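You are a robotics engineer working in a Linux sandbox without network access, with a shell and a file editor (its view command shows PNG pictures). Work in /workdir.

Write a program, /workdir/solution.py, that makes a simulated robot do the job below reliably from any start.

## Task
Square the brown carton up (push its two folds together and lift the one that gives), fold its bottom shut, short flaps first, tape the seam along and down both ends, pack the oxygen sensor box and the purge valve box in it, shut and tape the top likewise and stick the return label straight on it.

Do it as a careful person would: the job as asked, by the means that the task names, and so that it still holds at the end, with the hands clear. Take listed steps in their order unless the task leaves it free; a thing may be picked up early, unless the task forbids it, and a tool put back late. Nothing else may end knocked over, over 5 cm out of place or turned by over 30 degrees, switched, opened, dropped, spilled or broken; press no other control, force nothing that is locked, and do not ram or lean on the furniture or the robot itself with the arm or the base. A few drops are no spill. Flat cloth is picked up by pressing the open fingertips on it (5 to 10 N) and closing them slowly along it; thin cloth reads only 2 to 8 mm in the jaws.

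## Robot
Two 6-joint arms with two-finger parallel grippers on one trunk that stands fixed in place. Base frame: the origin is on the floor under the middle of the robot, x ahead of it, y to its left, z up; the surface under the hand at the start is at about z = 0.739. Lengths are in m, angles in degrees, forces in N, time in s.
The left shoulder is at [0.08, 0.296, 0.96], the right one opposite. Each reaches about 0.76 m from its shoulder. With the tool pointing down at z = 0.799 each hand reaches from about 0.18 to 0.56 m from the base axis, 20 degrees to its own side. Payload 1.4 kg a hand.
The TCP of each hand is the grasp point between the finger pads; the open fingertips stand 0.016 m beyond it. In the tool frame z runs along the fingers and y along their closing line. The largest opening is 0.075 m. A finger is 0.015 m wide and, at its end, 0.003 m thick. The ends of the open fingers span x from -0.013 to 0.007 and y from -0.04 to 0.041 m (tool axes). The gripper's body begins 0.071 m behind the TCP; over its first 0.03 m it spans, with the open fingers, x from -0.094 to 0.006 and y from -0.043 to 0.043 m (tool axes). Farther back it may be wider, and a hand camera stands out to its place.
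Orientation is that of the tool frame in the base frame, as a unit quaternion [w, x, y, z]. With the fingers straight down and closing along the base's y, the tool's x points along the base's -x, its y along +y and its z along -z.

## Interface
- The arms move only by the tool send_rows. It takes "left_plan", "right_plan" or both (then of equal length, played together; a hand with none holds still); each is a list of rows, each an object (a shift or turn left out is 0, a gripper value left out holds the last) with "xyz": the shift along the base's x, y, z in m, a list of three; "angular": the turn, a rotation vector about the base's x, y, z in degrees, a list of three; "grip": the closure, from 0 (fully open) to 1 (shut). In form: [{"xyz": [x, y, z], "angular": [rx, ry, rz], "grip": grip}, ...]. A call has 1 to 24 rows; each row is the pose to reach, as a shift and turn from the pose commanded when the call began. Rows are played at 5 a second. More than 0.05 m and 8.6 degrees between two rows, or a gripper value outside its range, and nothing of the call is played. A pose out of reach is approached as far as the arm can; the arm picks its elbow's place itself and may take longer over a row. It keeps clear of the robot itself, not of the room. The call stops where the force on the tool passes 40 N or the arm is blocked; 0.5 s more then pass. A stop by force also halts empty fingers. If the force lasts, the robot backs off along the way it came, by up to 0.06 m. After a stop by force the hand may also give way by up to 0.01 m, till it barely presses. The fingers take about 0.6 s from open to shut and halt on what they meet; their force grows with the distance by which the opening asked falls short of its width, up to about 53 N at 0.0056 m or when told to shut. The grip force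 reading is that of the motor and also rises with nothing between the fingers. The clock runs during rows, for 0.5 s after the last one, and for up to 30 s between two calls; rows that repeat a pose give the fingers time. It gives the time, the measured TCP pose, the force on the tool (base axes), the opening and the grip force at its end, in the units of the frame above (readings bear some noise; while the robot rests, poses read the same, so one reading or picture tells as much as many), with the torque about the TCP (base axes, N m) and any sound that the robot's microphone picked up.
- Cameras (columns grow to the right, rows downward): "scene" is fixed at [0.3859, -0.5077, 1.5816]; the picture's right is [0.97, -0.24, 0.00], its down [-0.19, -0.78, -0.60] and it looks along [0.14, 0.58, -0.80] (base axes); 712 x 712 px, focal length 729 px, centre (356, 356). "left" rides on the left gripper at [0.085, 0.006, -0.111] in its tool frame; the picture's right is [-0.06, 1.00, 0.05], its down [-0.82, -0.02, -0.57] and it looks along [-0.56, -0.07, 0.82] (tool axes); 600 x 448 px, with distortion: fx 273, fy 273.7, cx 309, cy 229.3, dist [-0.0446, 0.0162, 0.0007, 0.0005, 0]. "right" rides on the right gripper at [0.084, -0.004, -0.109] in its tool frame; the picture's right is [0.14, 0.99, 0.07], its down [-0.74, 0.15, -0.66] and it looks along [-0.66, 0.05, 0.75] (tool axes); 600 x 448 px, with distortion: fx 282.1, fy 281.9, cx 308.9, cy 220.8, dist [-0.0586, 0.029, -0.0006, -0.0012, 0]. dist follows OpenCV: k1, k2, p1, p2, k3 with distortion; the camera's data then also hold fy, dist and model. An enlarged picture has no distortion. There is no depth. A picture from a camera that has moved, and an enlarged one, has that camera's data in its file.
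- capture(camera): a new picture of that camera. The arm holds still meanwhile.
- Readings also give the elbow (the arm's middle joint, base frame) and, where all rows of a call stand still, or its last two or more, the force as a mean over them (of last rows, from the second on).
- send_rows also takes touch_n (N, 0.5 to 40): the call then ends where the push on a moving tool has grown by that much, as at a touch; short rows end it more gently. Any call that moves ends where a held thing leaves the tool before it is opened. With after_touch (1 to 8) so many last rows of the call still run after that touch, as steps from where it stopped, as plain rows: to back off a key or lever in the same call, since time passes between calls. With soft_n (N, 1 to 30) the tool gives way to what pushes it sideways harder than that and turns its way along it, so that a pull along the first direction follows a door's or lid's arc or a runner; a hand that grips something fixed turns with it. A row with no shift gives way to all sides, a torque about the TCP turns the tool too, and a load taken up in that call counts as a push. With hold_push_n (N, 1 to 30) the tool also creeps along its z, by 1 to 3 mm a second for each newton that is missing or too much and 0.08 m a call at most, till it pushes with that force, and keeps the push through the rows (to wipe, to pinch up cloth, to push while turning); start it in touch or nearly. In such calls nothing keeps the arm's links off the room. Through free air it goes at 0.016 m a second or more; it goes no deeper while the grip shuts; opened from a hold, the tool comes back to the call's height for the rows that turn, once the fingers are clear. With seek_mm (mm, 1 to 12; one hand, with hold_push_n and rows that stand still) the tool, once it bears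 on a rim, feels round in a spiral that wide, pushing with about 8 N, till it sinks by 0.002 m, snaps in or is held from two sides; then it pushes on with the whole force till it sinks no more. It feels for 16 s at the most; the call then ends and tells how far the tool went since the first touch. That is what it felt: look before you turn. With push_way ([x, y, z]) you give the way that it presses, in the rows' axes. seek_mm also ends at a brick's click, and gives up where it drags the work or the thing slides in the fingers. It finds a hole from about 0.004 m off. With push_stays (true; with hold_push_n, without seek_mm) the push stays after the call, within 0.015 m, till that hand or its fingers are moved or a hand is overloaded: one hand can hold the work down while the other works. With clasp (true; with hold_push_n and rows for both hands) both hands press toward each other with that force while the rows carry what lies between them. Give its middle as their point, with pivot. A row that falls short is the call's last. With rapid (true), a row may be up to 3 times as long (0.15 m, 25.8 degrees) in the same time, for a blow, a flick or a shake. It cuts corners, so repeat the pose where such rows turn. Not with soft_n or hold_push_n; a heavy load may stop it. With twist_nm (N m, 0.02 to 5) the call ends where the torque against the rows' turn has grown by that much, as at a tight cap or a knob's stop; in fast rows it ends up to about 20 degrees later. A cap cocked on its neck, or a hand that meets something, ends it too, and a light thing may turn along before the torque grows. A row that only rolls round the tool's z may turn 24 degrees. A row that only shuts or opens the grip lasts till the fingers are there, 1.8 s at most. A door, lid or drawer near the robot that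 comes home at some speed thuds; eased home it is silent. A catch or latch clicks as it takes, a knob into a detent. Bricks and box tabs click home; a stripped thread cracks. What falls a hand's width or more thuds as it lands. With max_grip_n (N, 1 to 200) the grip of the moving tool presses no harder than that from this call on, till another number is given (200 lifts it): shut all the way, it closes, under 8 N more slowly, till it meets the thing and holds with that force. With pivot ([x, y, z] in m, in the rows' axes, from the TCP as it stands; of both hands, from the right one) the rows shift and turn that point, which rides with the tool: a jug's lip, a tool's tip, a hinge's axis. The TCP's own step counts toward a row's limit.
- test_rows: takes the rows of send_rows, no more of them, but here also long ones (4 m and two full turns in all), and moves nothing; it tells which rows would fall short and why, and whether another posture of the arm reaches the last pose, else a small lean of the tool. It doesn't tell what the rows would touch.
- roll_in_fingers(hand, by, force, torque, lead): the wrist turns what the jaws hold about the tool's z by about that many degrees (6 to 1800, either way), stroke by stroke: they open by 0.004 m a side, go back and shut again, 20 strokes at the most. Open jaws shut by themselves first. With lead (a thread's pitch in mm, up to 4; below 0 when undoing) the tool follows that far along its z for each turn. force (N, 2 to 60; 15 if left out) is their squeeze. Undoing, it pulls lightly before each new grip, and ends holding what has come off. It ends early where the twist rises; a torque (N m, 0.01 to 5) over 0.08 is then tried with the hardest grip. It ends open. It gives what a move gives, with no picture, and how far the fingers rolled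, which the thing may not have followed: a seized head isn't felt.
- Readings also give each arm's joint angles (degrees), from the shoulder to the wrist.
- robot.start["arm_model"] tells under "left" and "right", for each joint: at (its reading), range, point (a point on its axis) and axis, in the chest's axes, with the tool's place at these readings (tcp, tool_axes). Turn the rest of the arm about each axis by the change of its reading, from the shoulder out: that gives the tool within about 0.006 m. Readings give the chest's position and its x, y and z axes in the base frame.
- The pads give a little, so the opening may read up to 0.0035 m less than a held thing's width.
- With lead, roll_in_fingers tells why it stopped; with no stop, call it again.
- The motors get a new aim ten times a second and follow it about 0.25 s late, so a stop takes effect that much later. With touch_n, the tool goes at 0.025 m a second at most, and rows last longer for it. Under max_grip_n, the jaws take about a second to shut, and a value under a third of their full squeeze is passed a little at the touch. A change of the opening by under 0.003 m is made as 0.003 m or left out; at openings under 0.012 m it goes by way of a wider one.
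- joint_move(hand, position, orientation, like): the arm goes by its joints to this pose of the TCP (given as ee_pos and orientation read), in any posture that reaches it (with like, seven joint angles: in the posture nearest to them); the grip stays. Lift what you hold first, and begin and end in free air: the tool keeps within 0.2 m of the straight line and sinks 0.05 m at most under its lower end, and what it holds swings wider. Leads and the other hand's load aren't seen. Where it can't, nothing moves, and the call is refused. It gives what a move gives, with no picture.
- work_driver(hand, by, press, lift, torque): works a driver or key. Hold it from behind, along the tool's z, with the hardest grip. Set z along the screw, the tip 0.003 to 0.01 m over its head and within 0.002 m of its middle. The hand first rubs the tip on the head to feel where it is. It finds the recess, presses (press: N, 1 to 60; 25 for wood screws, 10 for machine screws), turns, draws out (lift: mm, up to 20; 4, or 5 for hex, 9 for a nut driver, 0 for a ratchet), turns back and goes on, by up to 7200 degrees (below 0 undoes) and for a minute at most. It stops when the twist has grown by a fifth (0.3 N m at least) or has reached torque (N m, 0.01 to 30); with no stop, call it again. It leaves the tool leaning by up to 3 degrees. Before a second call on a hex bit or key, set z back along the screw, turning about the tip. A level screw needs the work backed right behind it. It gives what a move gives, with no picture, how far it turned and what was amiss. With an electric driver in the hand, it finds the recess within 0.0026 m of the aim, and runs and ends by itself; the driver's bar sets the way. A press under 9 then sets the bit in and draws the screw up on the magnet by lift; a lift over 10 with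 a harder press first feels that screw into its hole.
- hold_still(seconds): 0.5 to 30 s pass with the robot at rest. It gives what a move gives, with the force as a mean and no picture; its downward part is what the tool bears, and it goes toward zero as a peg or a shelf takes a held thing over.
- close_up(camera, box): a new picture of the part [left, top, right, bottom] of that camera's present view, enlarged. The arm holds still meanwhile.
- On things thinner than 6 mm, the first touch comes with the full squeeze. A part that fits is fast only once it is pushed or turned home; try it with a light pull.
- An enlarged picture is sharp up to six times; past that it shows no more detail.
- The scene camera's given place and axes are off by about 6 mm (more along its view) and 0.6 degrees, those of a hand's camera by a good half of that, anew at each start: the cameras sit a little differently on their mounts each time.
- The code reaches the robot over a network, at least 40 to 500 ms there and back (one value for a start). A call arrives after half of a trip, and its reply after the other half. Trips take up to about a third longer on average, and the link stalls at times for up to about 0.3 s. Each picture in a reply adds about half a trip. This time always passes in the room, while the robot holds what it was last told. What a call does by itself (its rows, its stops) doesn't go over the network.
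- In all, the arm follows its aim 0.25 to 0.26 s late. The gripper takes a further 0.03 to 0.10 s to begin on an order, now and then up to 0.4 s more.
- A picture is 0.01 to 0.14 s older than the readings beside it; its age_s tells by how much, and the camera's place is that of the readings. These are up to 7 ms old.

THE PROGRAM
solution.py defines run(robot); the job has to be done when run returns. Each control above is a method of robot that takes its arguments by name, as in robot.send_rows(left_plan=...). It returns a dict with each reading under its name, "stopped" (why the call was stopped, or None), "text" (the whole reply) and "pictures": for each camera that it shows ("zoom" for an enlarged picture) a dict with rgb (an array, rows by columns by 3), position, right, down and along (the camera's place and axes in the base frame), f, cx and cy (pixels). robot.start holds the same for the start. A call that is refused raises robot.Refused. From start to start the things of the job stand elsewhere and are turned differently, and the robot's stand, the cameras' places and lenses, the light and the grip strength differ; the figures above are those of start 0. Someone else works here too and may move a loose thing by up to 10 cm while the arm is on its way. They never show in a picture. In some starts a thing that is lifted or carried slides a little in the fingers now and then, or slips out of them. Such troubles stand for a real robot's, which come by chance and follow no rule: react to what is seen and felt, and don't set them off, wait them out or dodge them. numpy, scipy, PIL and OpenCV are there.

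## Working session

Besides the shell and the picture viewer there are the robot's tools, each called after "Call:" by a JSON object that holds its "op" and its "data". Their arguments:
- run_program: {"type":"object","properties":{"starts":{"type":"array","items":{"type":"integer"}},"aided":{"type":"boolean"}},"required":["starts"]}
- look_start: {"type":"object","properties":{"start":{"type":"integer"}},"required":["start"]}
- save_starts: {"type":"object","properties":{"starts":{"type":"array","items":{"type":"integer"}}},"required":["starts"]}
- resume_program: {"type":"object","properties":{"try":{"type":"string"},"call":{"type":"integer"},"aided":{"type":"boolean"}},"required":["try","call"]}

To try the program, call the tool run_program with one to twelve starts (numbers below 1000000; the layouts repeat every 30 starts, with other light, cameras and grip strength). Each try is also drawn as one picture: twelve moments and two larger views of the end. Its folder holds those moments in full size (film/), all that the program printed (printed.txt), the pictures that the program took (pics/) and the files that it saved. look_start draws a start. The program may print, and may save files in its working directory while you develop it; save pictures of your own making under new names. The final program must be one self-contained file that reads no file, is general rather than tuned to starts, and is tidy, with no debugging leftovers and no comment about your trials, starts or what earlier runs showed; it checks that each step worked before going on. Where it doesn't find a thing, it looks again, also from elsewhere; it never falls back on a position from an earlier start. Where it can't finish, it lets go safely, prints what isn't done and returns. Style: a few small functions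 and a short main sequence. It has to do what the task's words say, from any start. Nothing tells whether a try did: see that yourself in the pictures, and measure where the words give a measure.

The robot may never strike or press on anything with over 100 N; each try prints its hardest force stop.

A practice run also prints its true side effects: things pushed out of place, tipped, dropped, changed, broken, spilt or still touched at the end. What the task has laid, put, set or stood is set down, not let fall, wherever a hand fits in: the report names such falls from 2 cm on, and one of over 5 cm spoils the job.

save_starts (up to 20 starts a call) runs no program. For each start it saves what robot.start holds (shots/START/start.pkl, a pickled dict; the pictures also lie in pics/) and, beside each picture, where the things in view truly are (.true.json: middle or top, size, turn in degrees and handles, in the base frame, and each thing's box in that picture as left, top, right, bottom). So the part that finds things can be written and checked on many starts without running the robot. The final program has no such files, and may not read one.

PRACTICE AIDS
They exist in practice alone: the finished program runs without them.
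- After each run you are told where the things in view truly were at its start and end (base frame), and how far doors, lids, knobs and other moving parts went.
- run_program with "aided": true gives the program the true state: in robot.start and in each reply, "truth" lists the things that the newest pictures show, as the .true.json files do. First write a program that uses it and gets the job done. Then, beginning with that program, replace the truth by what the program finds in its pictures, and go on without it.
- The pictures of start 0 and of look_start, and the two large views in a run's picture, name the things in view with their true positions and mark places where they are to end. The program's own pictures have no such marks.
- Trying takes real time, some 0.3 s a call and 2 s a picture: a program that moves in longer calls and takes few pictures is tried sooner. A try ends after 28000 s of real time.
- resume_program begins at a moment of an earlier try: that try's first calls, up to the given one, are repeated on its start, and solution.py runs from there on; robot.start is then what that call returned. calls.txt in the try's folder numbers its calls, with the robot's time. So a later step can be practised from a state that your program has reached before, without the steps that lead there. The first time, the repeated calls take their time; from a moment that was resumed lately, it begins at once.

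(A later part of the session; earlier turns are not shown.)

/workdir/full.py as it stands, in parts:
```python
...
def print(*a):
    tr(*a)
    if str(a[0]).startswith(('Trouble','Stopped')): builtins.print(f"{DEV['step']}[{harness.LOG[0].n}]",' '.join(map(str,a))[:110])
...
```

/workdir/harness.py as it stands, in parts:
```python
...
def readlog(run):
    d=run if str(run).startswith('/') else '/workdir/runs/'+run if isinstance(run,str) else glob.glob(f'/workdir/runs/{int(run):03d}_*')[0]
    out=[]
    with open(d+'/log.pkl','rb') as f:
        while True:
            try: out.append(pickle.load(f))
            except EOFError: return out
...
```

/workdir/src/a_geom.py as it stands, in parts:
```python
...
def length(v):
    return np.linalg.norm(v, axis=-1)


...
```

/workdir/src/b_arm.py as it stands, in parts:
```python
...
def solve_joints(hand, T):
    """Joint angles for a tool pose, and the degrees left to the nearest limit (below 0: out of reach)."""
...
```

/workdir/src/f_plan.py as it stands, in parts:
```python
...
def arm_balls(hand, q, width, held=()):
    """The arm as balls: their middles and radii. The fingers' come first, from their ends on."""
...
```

```bash
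cd /workdir && cat harness.py exp.py off.py dev.py lg.py sheet.py v.sh; cat runs/083_start5/trace.txt | tail -60
```

```text
"""development harness: logs calls, lets experiments resume."""
import os,sys,glob,pickle,time,json,numpy as np
np.set_printoptions(precision=3,suppress=True,linewidth=160)
def load(g):
    for f in sorted(glob.glob('/workdir/src/*.py')): exec(compile(open(f).read(),f,'exec'),g)
    wr=g['within_reach']
    def within_reach(hand,T):
        U=wr(hand,T)
        if U is not T:
            d=np.linalg.norm(U[:3,3]-T[:3,3]); a=np.linalg.norm(g['turn_of'](U[:3,:3]@T[:3,:3].T))
            if (d>0.003 or a>8) and g.get('_last')!=(hand,LOG[0].n): g['_last']=(hand,LOG[0].n); (g['OUT'].append if 'OUT' in g else print)(f'clamp {hand[0]} {d*1000:.0f}mm {a:.0f}deg')
        return U
    g['within_reach']=within_reach
LOG=[None]
class Log:
    def __init__(s,robot,n0=0):
        s.r=robot; s.start=robot.start; s.Refused=robot.Refused; s.n=n0; s.f=open('log.pkl','ab'); s.truth={}; s.t0=time.time()
        s.note(robot.start); s.hook=None; s.mem={}; s.A=None; LOG[0]=s
    def note(s,r):
        t=r.get('truth') if isinstance(r,dict) else None
        if t:
            s.fresh={x['name']:x for x in (t['things'] if isinstance(t,dict) else t)}
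            s.truth.update(s.fresh)
    def __getattr__(s,name):
        fn=getattr(s.r,name)
        def call(**k):
            t=time.time(); r=fn(**k); s.n+=1; s.note(r)
            pickle.dump(dict(n=s.n,arms={h:dict(a.__dict__) for h,a in s.A.items()} if s.A else None,mem=s.mem,name=name,args=k,dt=time.time()-t,reply={a:b for a,b in r.items() if a!='pictures'},pics=list(r.get('pictures',{}))),s.f); s.f.flush()
            if r.get('stopped'): print(f'[{s.n}] STOPPED',r['stopped'][:150])
            for key in r:
                if 'reach' in key or 'clear' in key: print(f'[{s.n}]',key,r[key])
            if s.hook: s.hook(name,r)
            return r
        return call
def readlog(run):
    d=run if str(run).startswith('/') else '/workdir/runs/'+run if isinstance(run,str) else glob.glob(f'/workdir/runs/{int(run):03d}_*')[0]
    out=[]
    with open(d+'/log.pkl','rb') as f:
        while True:
            try: out.append(pickle.load(f))
            except EOFError: return out
def state(R,tag='',cam='scene'):
    if cam: R.capture(camera=cam)
    T=R.fresh; c=T.get('brown carton',{})
    w=[(180-T['brown carton back wall']['now']) if 'back' in n else T[n]['now'] for n in T if n.endswith('wall')]
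    f=lambda e:' '.join(f"{n[0].upper()}{T['brown carton %s %s flap'%(n,e)]['now']:.0f}" if 'brown carton %s %s flap'%(n,e) in T else n[0]+'?' for n in ('left','right','front','back'))
    print(f'[{R.n}] {tag}: c',c.get('centre'),'yaw',c.get('yaw'),'tilt',c.get('tilt'),'wall',w[:1],'bot',f('bottom'),'top',f('top'))
def save(R,**k): pickle.dump(k,open(f'state_{R.n}.pkl','wb'))
def restore(run,n):
    return pickle.load(open(glob.glob(f'/workdir/runs/{int(run):03d}_*')[0]+f'/state_{n}.pkl','rb'))

def begin(robot,g,run=None,n=0):
    R=Log(robot,n)
    if run:
        L=[l for l in readlog(run) if l['n']<=n]
        assert L[-1]['n']==n
        for l in L: R.note(l['reply']); pickle.dump(l,R.f)
        R.note(robot.start)
        if 'left_ee_pos' not in R.start: R.start=[l['reply'] for l in L if 'left_ee_pos' in l['reply']][-1]
    A=g['Arms'](R); R.A=A
    if run:
        for h in A:
            A[h].__dict__.update(L[-1]['arms'][h]); A[h].note(R.start)
        R.mem=L[-1]['mem']
    return R,A
def mark(R,tag):
    R.hold_still(seconds=0.5); print('MARK',tag,R.n)
def calibrated(R,A,g):
    import dev
    views=g['look_around'](A); cal=g['Calibration'](A,views); c=R.truth['brown carton']
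    C=cal.level_on(g['pose']([*c['centre'][:2],c['foot_top_z'][0]],g['rot']([0,0,1],c['yaw'])))
    R.mem['C']=C; R.mem['W']=C@g['inv'](g['pose']([*c['centre'][:2],c['foot_top_z'][0]],g['rot']([0,0,1],true_yaw(R))))
    dev.saveviews(views,R.truth); mark(R,'calibrated'); return C
def true_yaw(R):
    T=R.truth; d=np.subtract(T['brown carton back wall']['pivot'],T['brown carton']['centre']); return np.degrees(np.arctan2(d[1],d[0]))
SIDES=('front','right','back','left')
def true_carton(R,g,cam='scene'):
    """pose (in the program's frame), opening and flaps from the truth"""
    if cam: R.capture(camera=cam)
    T=R.truth; F=R.fresh
    w=[(180-F[n]['now']) if 'back' in n else F[n]['now'] for n in F if n.endswith('wall')]; th=w[0] if w else T['brown carton right wall']['now']
    fl=np.array([T.get(f'brown carton {s} {e} flap',{}).get('now',0) for e in ('bottom','top') for s in SIDES])
    B=g['carton_blocks'](np.eye(4),th,fl); a=[];b=[]
    for k,s in enumerate(SIDES):
        for j,n in enumerate((f'brown carton {s} wall' if k else 'brown carton',f'brown carton {s} bottom flap',f'brown carton {s} top flap')):
            if n in F: a.append(B[3*k+j][0][:3,3]); b.append(F[n]['centre'])
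    a,b=np.array(a),np.array(b); Rm=g['Rotation'].align_vectors(b-b.mean(0),a-a.mean(0))[0].as_matrix()
    return R.mem['W']@g['pose'](b.mean(0)-Rm@a.mean(0),Rm),th,fl
def true_blocks(R,g,skip=()):
    W=R.mem['W']; z=R.mem['C'][2,3]; pose,rot,vec=g['pose'],g['rot'],g['vec']
    B=[(pose((0.75,-0.2,z-0.05)),vec(0.5,1,0.05))]
    for n in ('oxygen sensor box','purge valve box','label feeder','return label','red tape gun'):
        if n in R.truth and n not in skip: t=R.truth[n]; B.append((W@pose(t['centre'],rot([0,0,1],t['yaw'])),np.array(t['size'])/2))
    return B
# helpers for experiments; exec'd into solution globals
import time,pickle
from harness import state,mark
def tip(p,R): return pose(vec(*p)-R@FINGER_END,R)
def other(A,h): o=A[OTHER[h]]; return arm_balls(o.hand,solve_joints(o.hand,o.goal)[0],o.width)
def fat(blocks,d=0.008): return [(T,h+d) for T,h in blocks]
def go(A,h,T,blocks,held=(),**k):
    way,r=plan_way(h,A[h].goal,T,blocks,other(A,h),A[h].width,held)
    if r>0.7: print('  way risk',h,round(float(r),2))
    return A.move(0.22,40,**{h:way},**k)
ROLLER=vec(0.1425,-0.051,0)
def gun_at(p,forward,raise_):
    f=unit(forward); Rg=np.column_stack([f,Z,np.cross(f,Z)])@rot(Z,-raise_)
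    return pose(p,Rg)@pose(-ROLLER)
def look_from(A,h,cam,P,env,M):
    def T(x): return pose(cam,leaning(*x.T))@pose(-M[:3,3])
    x,c=search(lambda x:risk(h,T(x),env,other(A,h),touching=0)+8*(1-((T(x)@M)[:,:3,:3]@unit([0,-0.42,1]))@unit(P-cam)),(-60,-120,-170),(120,120,170))
    if c>0.5: print('  look cost',c)
    go(A,h,T(x),env)
def zoom(R,A,h,P,half=70):
    v=View(A,h); p=np.clip(v.pixels(P),half,(600-half,448-half)); return R.close_up(camera=h,box=[int(a) for a in (p[0]-half,p[1]-half*.75,p[0]+half,p[1]+half*.75)])
DEV={}; QUIET=("bend",)
def note(what,hand,value,least=0.0):
    if value>=least and not what.startswith(QUIET): print(f'  {what} {hand} {value:.2f}')
def cdiff(a,b):
    d=difference(a.frame,b.frame); return f"d {(d[:3]*1000).round()} {d[3:].round(1)} open {a.opening-b.opening:.1f} flaps {(a.flaps-b.flaps).round()}"
def canon(t,e):
    alt=[t,Carton(t.frame@turned(Y,180),t.opening,t.flaps[[2,3,0,1,6,7,4,5]])]; alt+=[c.reversed() for c in alt]
    return min(alt,key=lambda c:length(difference(c.frame,e.frame)[3:]))
def probe(tag,expect=None):
    R=DEV.get('R')
    if R is None or not R.truth: return
    e=expect or DEV['B'].carton; t=canon(Carton(*harness.true_carton(R,globals())),e); d=difference(t.frame,e.frame)
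    print(f"[{R.n}] {tag}: off {(d[:3]*1000).round().astype(int)} {d[3:].round(1)} open {t.opening:.0f} flaps {t.flaps.round().astype(int)}",'F',*[R.A[h].force.round().astype(int) for h in HANDS]); return t
def resume(robot,run,n):
    R,A=harness.begin(robot,globals(),run,n); W=R.mem['W']; DEV['R']=R
    for h in HANDS:
        if np.allclose(getattr(A[h],'mount',np.eye(4)),np.eye(4)): View(A,h)
    things={k:(W@pose(t['centre'],rot(Z,t['yaw'])),np.array(t['size'])/2) for k,n in dict(blue='oxygen sensor box',green='purge valve box',feeder='label feeder',label='return label',gun='red tape gun').items() for t in [R.truth.get(n)] if t}
    B=DEV['B']=Bench(A,R.mem['C'][2,3],Carton(*harness.true_carton(R,globals())),things)
    return R,A,B
def sync(B): B.carton=canon(Carton(*harness.true_carton(DEV['R'],globals())),B.carton)
def taping(R,A,B):
    g=gun_grasp(1); F=B.carton.face(); U=F[:3,0]
    def Q(u,z,a,v=0): return gun_at(apply(F,(u,v,z)),U,a)@g
    def rep(tag,cams=(),box=None):
        if 'R' not in DEV: return
        for c in cams: R.capture(camera=c)
        if box: R.close_up(camera='scene',box=box)
        print(R.n,tag,(1000*apply(inv(F),apply(A['right'].at(),A['right'].end))).round(),(A['right'].force@F[:3,:3]).round(1),[k for k in R.fresh if 'carton' not in k and k not in ('oxygen sensor box', 'purge valve box', 'return label', 'red tape gun', 'label feeder','leaflet')] or '',A.reply.get('heard',''))
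    return F,U,Q,rep
def probe_tape():
    if 'R' not in DEV: return
    R=DEV['R']; A=R.A; F=DEV['B'].carton.face()
    print(R.n,(1000*apply(inv(F),apply(A['right'].at(),A['right'].end))).round().astype(int),(A['right'].force@F[:3,:3]).round().astype(int),A.reply.get('heard','').replace(', ',''))
def spot(B,x,y,a,end): return pose((x,y,B.level),rot(Z,a)@rot(X,90*end))
NAMES=dict(blue='oxygen sensor box',green='purge valve box',feeder='label feeder',label='return label',gun='red tape gun')
def true_thing(k):
    R=DEV['R']; t=R.truth[NAMES[k]]; return R.mem['W']@pose(t['centre'],rot(Z,t['yaw'])),np.array(t['size'])/2
def why(hand,T,blocks,balls=None,width=0.0,held=(),touching=6):
    q,spare=solve_joints(hand,T); m,r=arm_balls(hand,q,width,held)
    names=['fing']*24+['body']*9+['wrist']*3+['brack']*4+['cam']+['l3']*3+['fore']*4+['elbow']+['upper']*2+['held']*len(held)
    o=[]
    for tag,bl,ba in (('table',blocks[:1],None),('things',blocks[1:],None),('trunk',TRUNK,None),('arm',[],balls)):
        g=gaps(m,r,bl,ba); k=touching+np.argmin((g/np.clip(r,0.005,0.022))[touching:])
        if g[k]<0.6*np.clip(r[k],0.005,0.022): o.append('%s-%s %.0f'%(names[k],tag,1000*g[k]))
    return '%s spare %.0f %s'%(q.round().astype(int),spare,' '.join(o))
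import sys,types; sys.path.insert(0,'/workdir')
import harness,dev; harness.load(globals()); exec(open('/workdir/exp.py').read())
def note(*a): pass
def fake(carton,things={}):
    arms={h:types.SimpleNamespace(hand=h,goal=tool_pose(h,vec(40*SIDE[h],-20,100,60,0,0)),width=0.0,held=()) for h in HANDS}
    return Bench(arms,0.74,carton.at_height(0.74),dict(things))
def lying(x,y,a,t=0,flaps=np.zeros(8),opening=90): return Carton(pose((x,y,0.9),rot(Z,a)@rot(X,t)),opening,flaps).at_height(0.74)
def layout(s):
    T=dev.truth(s); c=T.get('brown carton')
    if not c: return None
    things={k:(pose((*t['centre'][:2],0.74+t['size'][2]/2),rot(Z,t['yaw'])),np.array(t['size'])/2) for k,n in dict(blue='oxygen sensor box',green='purge valve box',feeder='label feeder',gun='red tape gun').items() for t in [T.get(n)] if t}
    return c['centre'][0],c['centre'][1],c['yaw'],things
class FakeRobot:
    """plays rows without physics"""
    def __init__(s,start): s.start=start; s.r=dict(start); s.n=0; s.T={h:read_pose(start,h) for h in HANDS}; harness.LOG[0]=s
    def send_rows(s,**k):
        s.n+=1
        for h in HANDS:
            if h+'_plan' in k:
                a=s.A[h]; T=inv(a.stand)@a.goal; q=solve_joints(h,T)[0]; f=link_frames(h,q); T=tool_pose(h,q-a.zero-joint_give(weight_torques(f)+a.burden(f),a.way))
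                s.r[h+'_ee_pos']=T[:3,3]; s.r[h+'_orientation']=np.roll(Rotation.from_matrix(T[:3,:3]).as_quat(),1)
                if 'grip' in k[h+'_plan'][-1]: s.r[h+'_grip_width']=0.075*(1-k[h+'_plan'][-1]['grip'])
        return dict(s.r,stopped=None,text='')
def dry(run,n):
    L=[l for l in harness.readlog(run) if l['n']<=n]; st=[l['reply'] for l in L if 'left_ee_pos' in l['reply']][-1]
    R=FakeRobot(st); A=R.A=Arms(R)
    for h in A: A[h].__dict__.update(L[-1]['arms'][h]); A[h].note(st)
    R.mem=L[-1]['mem']; R.truth={}
    for l in L: harness.Log.note(R,l['reply'])
    W=R.mem['W']; things={k:(W@pose(t['centre'],rot(Z,t['yaw'])),np.array(t['size'])/2) for k,n in dict(blue='oxygen sensor box',green='purge valve box',feeder='label feeder',label='return label',gun='red tape gun').items() for t in [R.truth.get(n)] if t}
    return R,A,Bench(A,R.mem['C'][2,3],Carton(*harness.true_carton(R,globals(),None)),things)
def note(what,hand,value,least=0.0):
    if not what.startswith('bend'): print(f'  {what} {hand} {value:.2f}')
def cached(s):
    vs,T,C,W,raw=pickle.load(open(f'/workdir/cache/{s}.pkl','rb')); out=[]
    for d in vs:
        v=View.__new__(View); v.__dict__.update(d); out.append(v); v.maps={}; v.tones=np.log(cv2.GaussianBlur(v.rgb,(0,0),0.7).astype(np.float32)+60)
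    true={k:(W@pose(t['centre'],rot(Z,t['yaw'])),np.array(t['size'])/2) for k,n in dict(NAMES,leaflet='leaflet').items() for t in [T.get(n) or dev.truth(s).get(n)] if t}
    return out,true,C,raw
CACHED=(0,1,2,3,4,5,7,8,9,10,11,14,15,16,18)
_cached=cached
def cached(s,balance=True):
    vs,true,C,raw=_cached(s)
    for v in vs: v.cast=np.zeros(3,np.float32)
    if balance: balance_colours({h:types.SimpleNamespace() for h in HANDS},vs,C)
    return vs,true,C,raw
import json,pickle,numpy as np,cv2
def truth(s):
    T={}
    for c in ['scene','right','left']:
        for t in json.load(open(f'/workdir/shots/{s}/pics/000_{c}.true.json'))['things']: T[t['name']]=t
    return T
def start(s): return pickle.load(open(f'/workdir/shots/{s}/start.pkl','rb'))
def loadpic(path):
    p=json.load(open(path[:-4]+'.json'))
    p={k:(np.array(v) if isinstance(v,list) else v) for k,v in p.items()}
    p['rgb']=cv2.imread(path)[:,:,::-1].copy()
    return p
def project(p,P):
    d=np.asarray(P,float)-p['position']
    z=d@p['along']; z=np.where(z>1e-3,z,np.nan)
    x=d@p['right']/z; y=d@p['down']/z
    if 'dist' in p:
        k1,k2,p1,p2,k3=p['dist']; r=x*x+y*y; g=1+k1*r+k2*r*r+k3*r**3
        x,y=x*g+2*p1*x*y+p2*(r+2*x*x),y*g+p1*(r+2*y*y)+2*p2*x*y
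    return np.stack([p['cx']+p['f']*x,p['cy']+p.get('fy',p['f'])*y],-1)
def topview(p,z,x0=0.0,x1=1.0,y0=-0.9,y1=0.6,res=0.003):
    X,Y=np.meshgrid(np.arange(x1,x0,-res),np.arange(y1,y0,-res),indexing='ij')
    uv=np.nan_to_num(project(p,np.stack([X,Y,np.full_like(X,z)],-1)),nan=-9).astype(np.float32)-0.5
    return cv2.remap(p['rgb'],uv[...,0],uv[...,1],cv2.INTER_LINEAR)
def views(run,g,name='views.pkl'):
    vs,T=pickle.load(open(f'/workdir/runs/{run}/{name}','rb')); out=[]
    for d in vs:
        v=g['View'].__new__(g['View']); v.__dict__.update(d); out.append(v); v.maps={}
        v.tones=np.log(cv2.GaussianBlur(v.rgb,(0,0),0.7).astype(np.float32)+60)
        if 'hidden' not in d:
            import types; v.widths=dict(left=0,right=0); v.hidden=g['robot_mask'](v,{h:types.SimpleNamespace(zero=np.zeros(6),stand=np.eye(4)) for h in ('left','right')})
    return out,T
def tile(ims,cols,path='/workdir/tmp/s.png',w=None):
    if w: ims=[cv2.resize(i,(w,int(i.shape[0]*w/i.shape[1])),interpolation=cv2.INTER_AREA) for i in ims]
    H=max(i.shape[0] for i in ims); W=max(i.shape[1] for i in ims); S=np.zeros((H*((len(ims)+cols-1)//cols),W*min(cols,len(ims)),3),np.uint8)
    for k,i in enumerate(ims): S[H*(k//cols):H*(k//cols)+i.shape[0],W*(k%cols):W*(k%cols)+i.shape[1]]=i if i.ndim==3 else i[...,None]
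    cv2.imwrite(path,S[:,:,::-1])
def line(im,px,col=(0,255,0),closed=False):
    px=np.asarray(px); 
    if closed: px=np.r_[px,px[:1]]
    for a,b in zip(px,px[1:]):
        if abs(np.r_[a,b]).max()<5000: cv2.line(im,tuple((a*16).astype(int)),tuple((b*16).astype(int)),col,1,cv2.LINE_AA,4)

def saveviews(vs,T,name='views.pkl'): pickle.dump(([{k:x for k,x in v.__dict__.items() if k not in('tones','maps')} for v in vs],T),open(name,'wb'))
def overlay(g,v,blocks,colour='brown',reach=4,spacing=0.008):
    im=v.rgb.copy(); im[v.hidden>0]=im[v.hidden>0]//2+np.array([0,0,50],np.uint8)
    index,local,at,way,found=g['find_edges'](v,blocks,colour,reach,spacing)
    if len(index):
        px=v.pixels(g['on_blocks'](blocks,index,local))
        for p,a,f in zip(px,at,found): cv2.circle(im,tuple((p*16).astype(int)),20,(0,255,0) if f and np.linalg.norm(p-a)<2 else (255,0,0),-1,cv2.LINE_AA,4)
    return im
import sys
exec(open('/workdir/off.py').read())
run=sys.argv[1]; run=int(run) if run.isdigit() else run
a,b=int(sys.argv[2]),int(sys.argv[3])
for l in harness.readlog(run):
    r=l['reply']
    if a<=l['n']<=b and 'left_ee_pos' in r:
        tips=[]
        for h in HANDS:
            arm=Arm.__new__(Arm); arm.__dict__.update(l['arms'][h]); arm.note(r); p=apply(arm.at(),arm.end); tips.append((p,((p-apply(arm.goal,arm.end))*1000).round().astype(int),arm.force.round().astype(int),round(arm.width,3)))
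        print(l['n'],l['name'][:4],r.get('t'),*tips[0],'|',*tips[1],'d %.3f'%length(tips[0][0]-tips[1][0]),[ (k,v) for k,v in r.items() if not k.startswith(('left','right','chest','t','pic','stop'))] or '')
import sys
from PIL import Image, ImageDraw
def sheet(files,out,cols=3,w=None,label=True):
    ims=[Image.open(f).convert('RGB') for f in files]
    if w: ims=[i.resize((w,int(i.height*w/i.width)),Image.LANCZOS) for i in ims]
    W=max(i.width for i in ims);H=max(i.height for i in ims)
    rows=(len(ims)+cols-1)//cols
    S=Image.new('RGB',(W*min(cols,len(ims)),H*rows))
    for k,i in enumerate(ims):
        if label:
            d=ImageDraw.Draw(i); d.rectangle([0,0,110,12],fill=(0,0,0)); d.text((2,0),files[k].split('/')[-1][:-4],fill=(255,255,0))
        S.paste(i,(W*(k%cols),H*(k//cols)))
    S.save(out)
if __name__=='__main__':
    sheet(sys.argv[3:],'tmp/s.png',int(sys.argv[1]),int(sys.argv[2]) or None)
#!/bin/bash
# v.sh cols width [pattern]: contact sheet of the newest run's pictures
d=$(ls -d runs/*/ | tail -1)
python3 sheet.py $1 $2 $(ls $d/pics/*.png | grep -v /000_ | grep -E "${3:-.}")
0[24] blue off [2 1 1] -0 tilt 0
0[24] found label 0.95
0[24] label off [ 1  0 -2] -0 tilt 0
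0[24] found gun 0.75
0[24] gun off [ 0 -2  1] -0 tilt 0
0[24] spot 0.47 -0.09 -98 g34 i170  0.10
0[24] spot 0.44 -0.10 -55 g172 i140  0.00
0[24] spot 0.47 -0.10 -90 g139 i171  0.00
0[24] spot 0.40 -0.04 -63 g162 i97  0.00
0[24] STEP setting the boxes aside
0[24] place [ 0.4   0.35 41.96] blue 0.25
0[24] box grasp [  0.  -25.    0.    0.4   0.3] blue 0.01
0[26] found blue 0.81
0[26] blue off [1 0 0] -0 tilt 0
0[28] grip 0.0417 blue 40.80
0[29] rise [-0.   -0.    1.11 -2.17 -2.12] left 0.01
0[36] blue off [-1 -1  0] -0 tilt 0
0[36] Done: setting the boxes aside
1[36] STEP laying the tape gun ready
1[36] place [ 0.46 -0.62 26.74] gun 0.15
1[38] found gun 0.85
1[38] gun off [11  0 -4] -0 tilt 0
1[40] grip 0.0220 gun 21.80
1[46] Done: laying the tape gun ready
2[46] STEP squaring the carton up
2[51] carton 1 0.92
2[51] seen: off [ 0 -1  0] [0 0 0] open 2/2 flaps [0 0 0 0] [0 0 0 0]
2[55] touch [np.float64(2.3), np.float64(4.3)]  0.00
2[62] carton 1 0.95
2[62] seen: off [ 0 -2  0] [0 0 0] open 2/2 flaps [0 0 0 0] [0 0 0 0]
2[68] pinned [  24.8 -132.1    2.3]  0.00
2[72] raised: off [4 2 2] [0 0 0] open 46/45 flaps [0 0 0 0] 
2[74] over: off [ 8 44  1] [0 0 0] open 135/135 flaps [0 0 0 0] 
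2[81] carton 1 0.84
2[81] seen: off [0 1 0] [0 0 0] open 75/76 flaps [0 0 0 0] [0 0 0 0]
2[81] Done: squaring the carton up
3[81] STEP standing it on its end
3[81] pinch [-42.5   0.6   0. ] left 0.15
3[84] ready: off [0 1 1] [0 0 0] open 75/76 flaps [0 0 0 0] 
3[86] scooped: off [-1  2  5] [ 0  2 -1] open 75/76 flaps [ 0  0 -1  0] 
3[88] pinched: off [-16   2  24] [ 1 13 -1] open 75/76 flaps [ 0  0 -4  0] 
3[90] turn: off [-71  -6  50] [ 20 -27  -1] open 59/76 flaps [ 0  5 -1  0] 
3[97] carton 1 0.71
3[97] seen: off [1 0 0] [0 0 0] open 67/67 flaps [0 0 1 0] [0 0 0 0]
3[97] Done: standing it on its end
4[97] STEP folding the bottom's short flaps
4[98] fold right 0.98
4[98] brace [ 0.843 -0.143] right 0.76
4[103] pinch right 2.80
4[105] braced: off [-11   4   1] [0 0 5] open 86/67 flaps [ 0 29 -1  0] 
4[107] bend 4 [1 0 0 0 1 0] [ 3 -4  1  2 -3  1]  0.00
4[108] bend 8 [ 0  0 -1  0  0  0] [ 3 -4  0  3 -3  1]  0.00
4[109] bend 17 [-1  1 -1  0  0  0] [ 2 -3  0  3 -3  1]  0.00
4[110] bend 26 [-1  0  0  0  0  0] [ 1 -3  0  3 -3  1]  0.00
4[111] bend 36 [-1  0  1  0  0  0] [ 0 -3  0  3 -3  1]  0.00
4[112] bend 45 [ 0  0 -1  0 -1  0] [ 0 -3  0  3 -4  1]  0.00
4[113] [113] left hand out of reach, approached as far as the arm can row 1 (row 1: the arm would meet the other arm; short by 0.008 m and 1.0 degrees)
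4[113] Trouble: out of reach
4[114] [114] left hand out of reach, approached as far as the arm can row 1 (row 1: the arm would meet the other arm; short by 0.006 m and 1.0 degrees)
4[114] Stopped: out of reach. Not done: folding the bottom's short flaps, shutting and taping the bottom, turning the carton over, packing the purge valve box, packing the oxygen sensor box, folding the top's short flaps, shutting and taping the top, sticking the label on, putting the tape gun back
```

```bash
cd /workdir && cat > tmp/t1.py <<'E'
exec(open('/workdir/off.py').read())
L=harness.readlog('083_start5')
names=['fing']*24+['body']*9+['wrist']*3+['brack']*4+['cam']+['l3']*3+['fore']*4+['elbow']+['upper']*2
for l in L:
    if 104<=l['n']<=114 and 'left_ee_pos' in l['reply']:
        for key in ('told','goal'):
            b={h:arm_balls(h,solve_joints(h,l['arms'][h][key])[0],0.0) for h in HANDS}
            d=length(b['left'][0][:,None]-b['right'][0][None])-b['left'][1][:,None]-b['right'][1][None]
            i,j=np.unravel_index(d.argmin(),d.shape)
            print(l['n'],key,'%.0f'%(1000*d.min()),names[i],names[j],solve_joints('left',l['arms']['left'][key])[0].round(),solve_joints('right',l['arms']['right'][key])[0].round(),end=' | ')
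        print()
print(L[-1]['arms']['left']['zero'],L[-1]['arms']['right']['zero'])
E
python3 tmp/t1.py; ls runs/083_start5 runs/083_start5/film; ls runs/083_start5/pics | tail -5
```

```text
104 told 83 l3 l3 [-41.   8.  95.  49.   6.  12.] [ 28.   6. 112.  16.  17. -28.] | 104 goal 84 l3 l3 [-42.   7.  95.  50.   5.  11.] [ 28.   5. 113.  15.  19. -27.] | 
106 told 59 l3 l3 [-42.  13.  87.  51.   5.  11.] [ 28.   6. 112.  16.  17. -28.] | 106 goal 61 l3 l3 [-43.  12.  89.  51.   5.  10.] [ 28.   5. 113.  15.  19. -27.] | 
107 told 45 body l3 [-43.  16.  84.  50.   5.  10.] [ 29.   6. 112.  16.  16. -28.] | 107 goal 51 l3 l3 [-43.  14.  86.  52.   5.  10.] [ 28.   5. 113.  15.  19. -27.] | 
108 told 33 body l3 [-43.  17.  82.  49.   6.  10.] [ 29.   7. 111.  16.  15. -27.] | 108 goal 47 l3 l3 [-43.  16.  84.  52.   5.  10.] [ 28.   6. 113.  15.  19. -27.] | 
109 told 16 body l3 [-43.  20.  80.  47.   6.  10.] [ 30.   8. 111.  17.  13. -27.] | 109 goal 37 l3 l3 [-43.  18.  82.  52.   4.  10.] [ 28.   6. 112.  15.  19. -27.] | 
110 told 11 body wrist [-44.  22.  78.  47.   5.  10.] [ 29.   8. 111.  17.  13. -27.] | 110 goal 27 l3 l3 [-44.  20.  80.  52.   4.  10.] [ 28.   6. 112.  15.  19. -27.] | 
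111 told 2 fing body [-44.  24.  76.  47.   5.   9.] [ 29.   8. 111.  17.  13. -27.] | 111 goal 18 l3 l3 [-44.  22.  78.  52.   4.   9.] [ 28.   6. 112.  15.  19. -27.] | 
112 told -5 fing body [-44.  25.  76.  47.   5.   9.] [ 29.   7. 111.  16.  13. -27.] | 112 goal 11 l3 l3 [-44.  23.  78.  51.   4.   9.] [ 28.   6. 113.  15.  19. -27.] | 
113 told -4 l3 l3 [-44.  26.  79.  45.   5.   9.] [ 28.   7. 111.  16.  13. -28.] | 113 goal 7 l3 l3 [-45.  24.  80.  48.   4.   9.] [ 28.   6. 113.  15.  19. -27.] | 
114 told 6 l3 l3 [-44.  24.  77.  50.   4.   9.] [ 28.   7. 111.  15.  16. -27.] | 114 goal 8 l3 l3 [-44.  23.  78.  51.   4.   9.] [ 29.   6. 112.  16.  18. -26.] | 
[-0.174 -0.306  0.058  0.817  0.156 -0.315] [ 0.277 -0.385  0.051  1.486  1.69   0.725]
runs/083_start5:
calls.txt
film
film.png
log.pkl
pics
printed.txt
solution.py
src
step_0.pkl
step_1.pkl
step_2.pkl
step_3.pkl
step_4.pkl
trace.txt
view_26.pkl
view_38.pkl
view_49.pkl
view_51.pkl
view_60.pkl
view_62.pkl
view_79.pkl
view_81.pkl
view_95.pkl
view_97.pkl
views.pkl

runs/083_start5/film:
00_0s.png
01_17s.png
02_42s.png
03_58s.png
04_79s.png
05_96s.png
06_115s.png
07_138s.png
08_154s.png
09_168s.png
10_182s.png
11_209s.png
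119_left.png
121_right.json
121_right.png
130_scene.json
130_scene.png
```

```bash
cd /workdir && cat > tmp/t1.py <<'E'
exec(open('/workdir/off.py').read())
L=harness.readlog('083_start5')
for l in L[60:114:3]:
    t=l['reply'].get('truth'); t=t and (t['things'] if isinstance(t,dict) else t)
    c=t and [x for x in t if x['name']=='brown carton left bottom flap']
    print(l['n'],l['name'],l['pics'],'%.1f'%l['dt'],l['reply'].get('t'),t and len(t),c and (c[0]['centre'],c[0]['now']))
print(sum(l['dt'] for l in L), sum(l['dt'] for l in L if l['name']=='capture'), sum(l['name']=='capture' for l in L))
E
python3 tmp/t1.py
```

```text
61 send_rows [] 3.1 114.7 16 ([0.406, -0.054, 0.741], 0.0)
64 send_rows [] 1.2 122.3 16 ([0.406, -0.054, 0.741], 0.0)
67 send_rows [] 1.4 129.3 16 ([0.41, -0.054, 0.741], 0.1)
70 send_rows [] 1.6 133.0 16 ([0.411, -0.053, 0.744], 0.1)
73 send_rows [] 8.6 143.2 16 ([0.421, 0.138, 0.795], 0.0)
76 send_rows [] 0.9 149.3 16 ([0.418, 0.06, 0.819], 0.0)
79 capture ['left'] 1.0 None 16 ([0.418, 0.06, 0.819], 0.0)
82 send_rows [] 4.5 164.5 16 ([0.418, 0.06, 0.819], 0.0)
85 send_rows [] 1.8 167.5 15 ([0.419, 0.062, 0.827], 0.0)
88 capture ['scene'] 0.9 None 15 ([0.407, 0.063, 0.863], 0.0)
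91 send_rows [] 7.0 176.4 16 ([0.37, 0.019, 0.959], 0.0)
94 send_rows [] 2.5 182.1 16 ([0.368, 0.014, 0.959], 0.1)
97 capture ['right'] 0.7 None 14 ([0.368, 0.014, 0.959], 0.1)
100 send_rows [] 0.9 191.6 15 ([0.368, 0.014, 0.959], 0.1)
103 send_rows [] 1.7 199.2 16 ([0.368, 0.014, 0.959], 0.1)
106 send_rows [] 2.5 202.8 16 ([0.349, 0.006, 0.959], 4.6)
109 send_rows [] 1.9 205.2 16 ([0.352, -0.01, 0.956], 22.0)
112 send_rows [] 1.7 207.7 16 ([0.36, -0.021, 0.947], 43.8)
241.07500314712524 27.4109365940094 33
```

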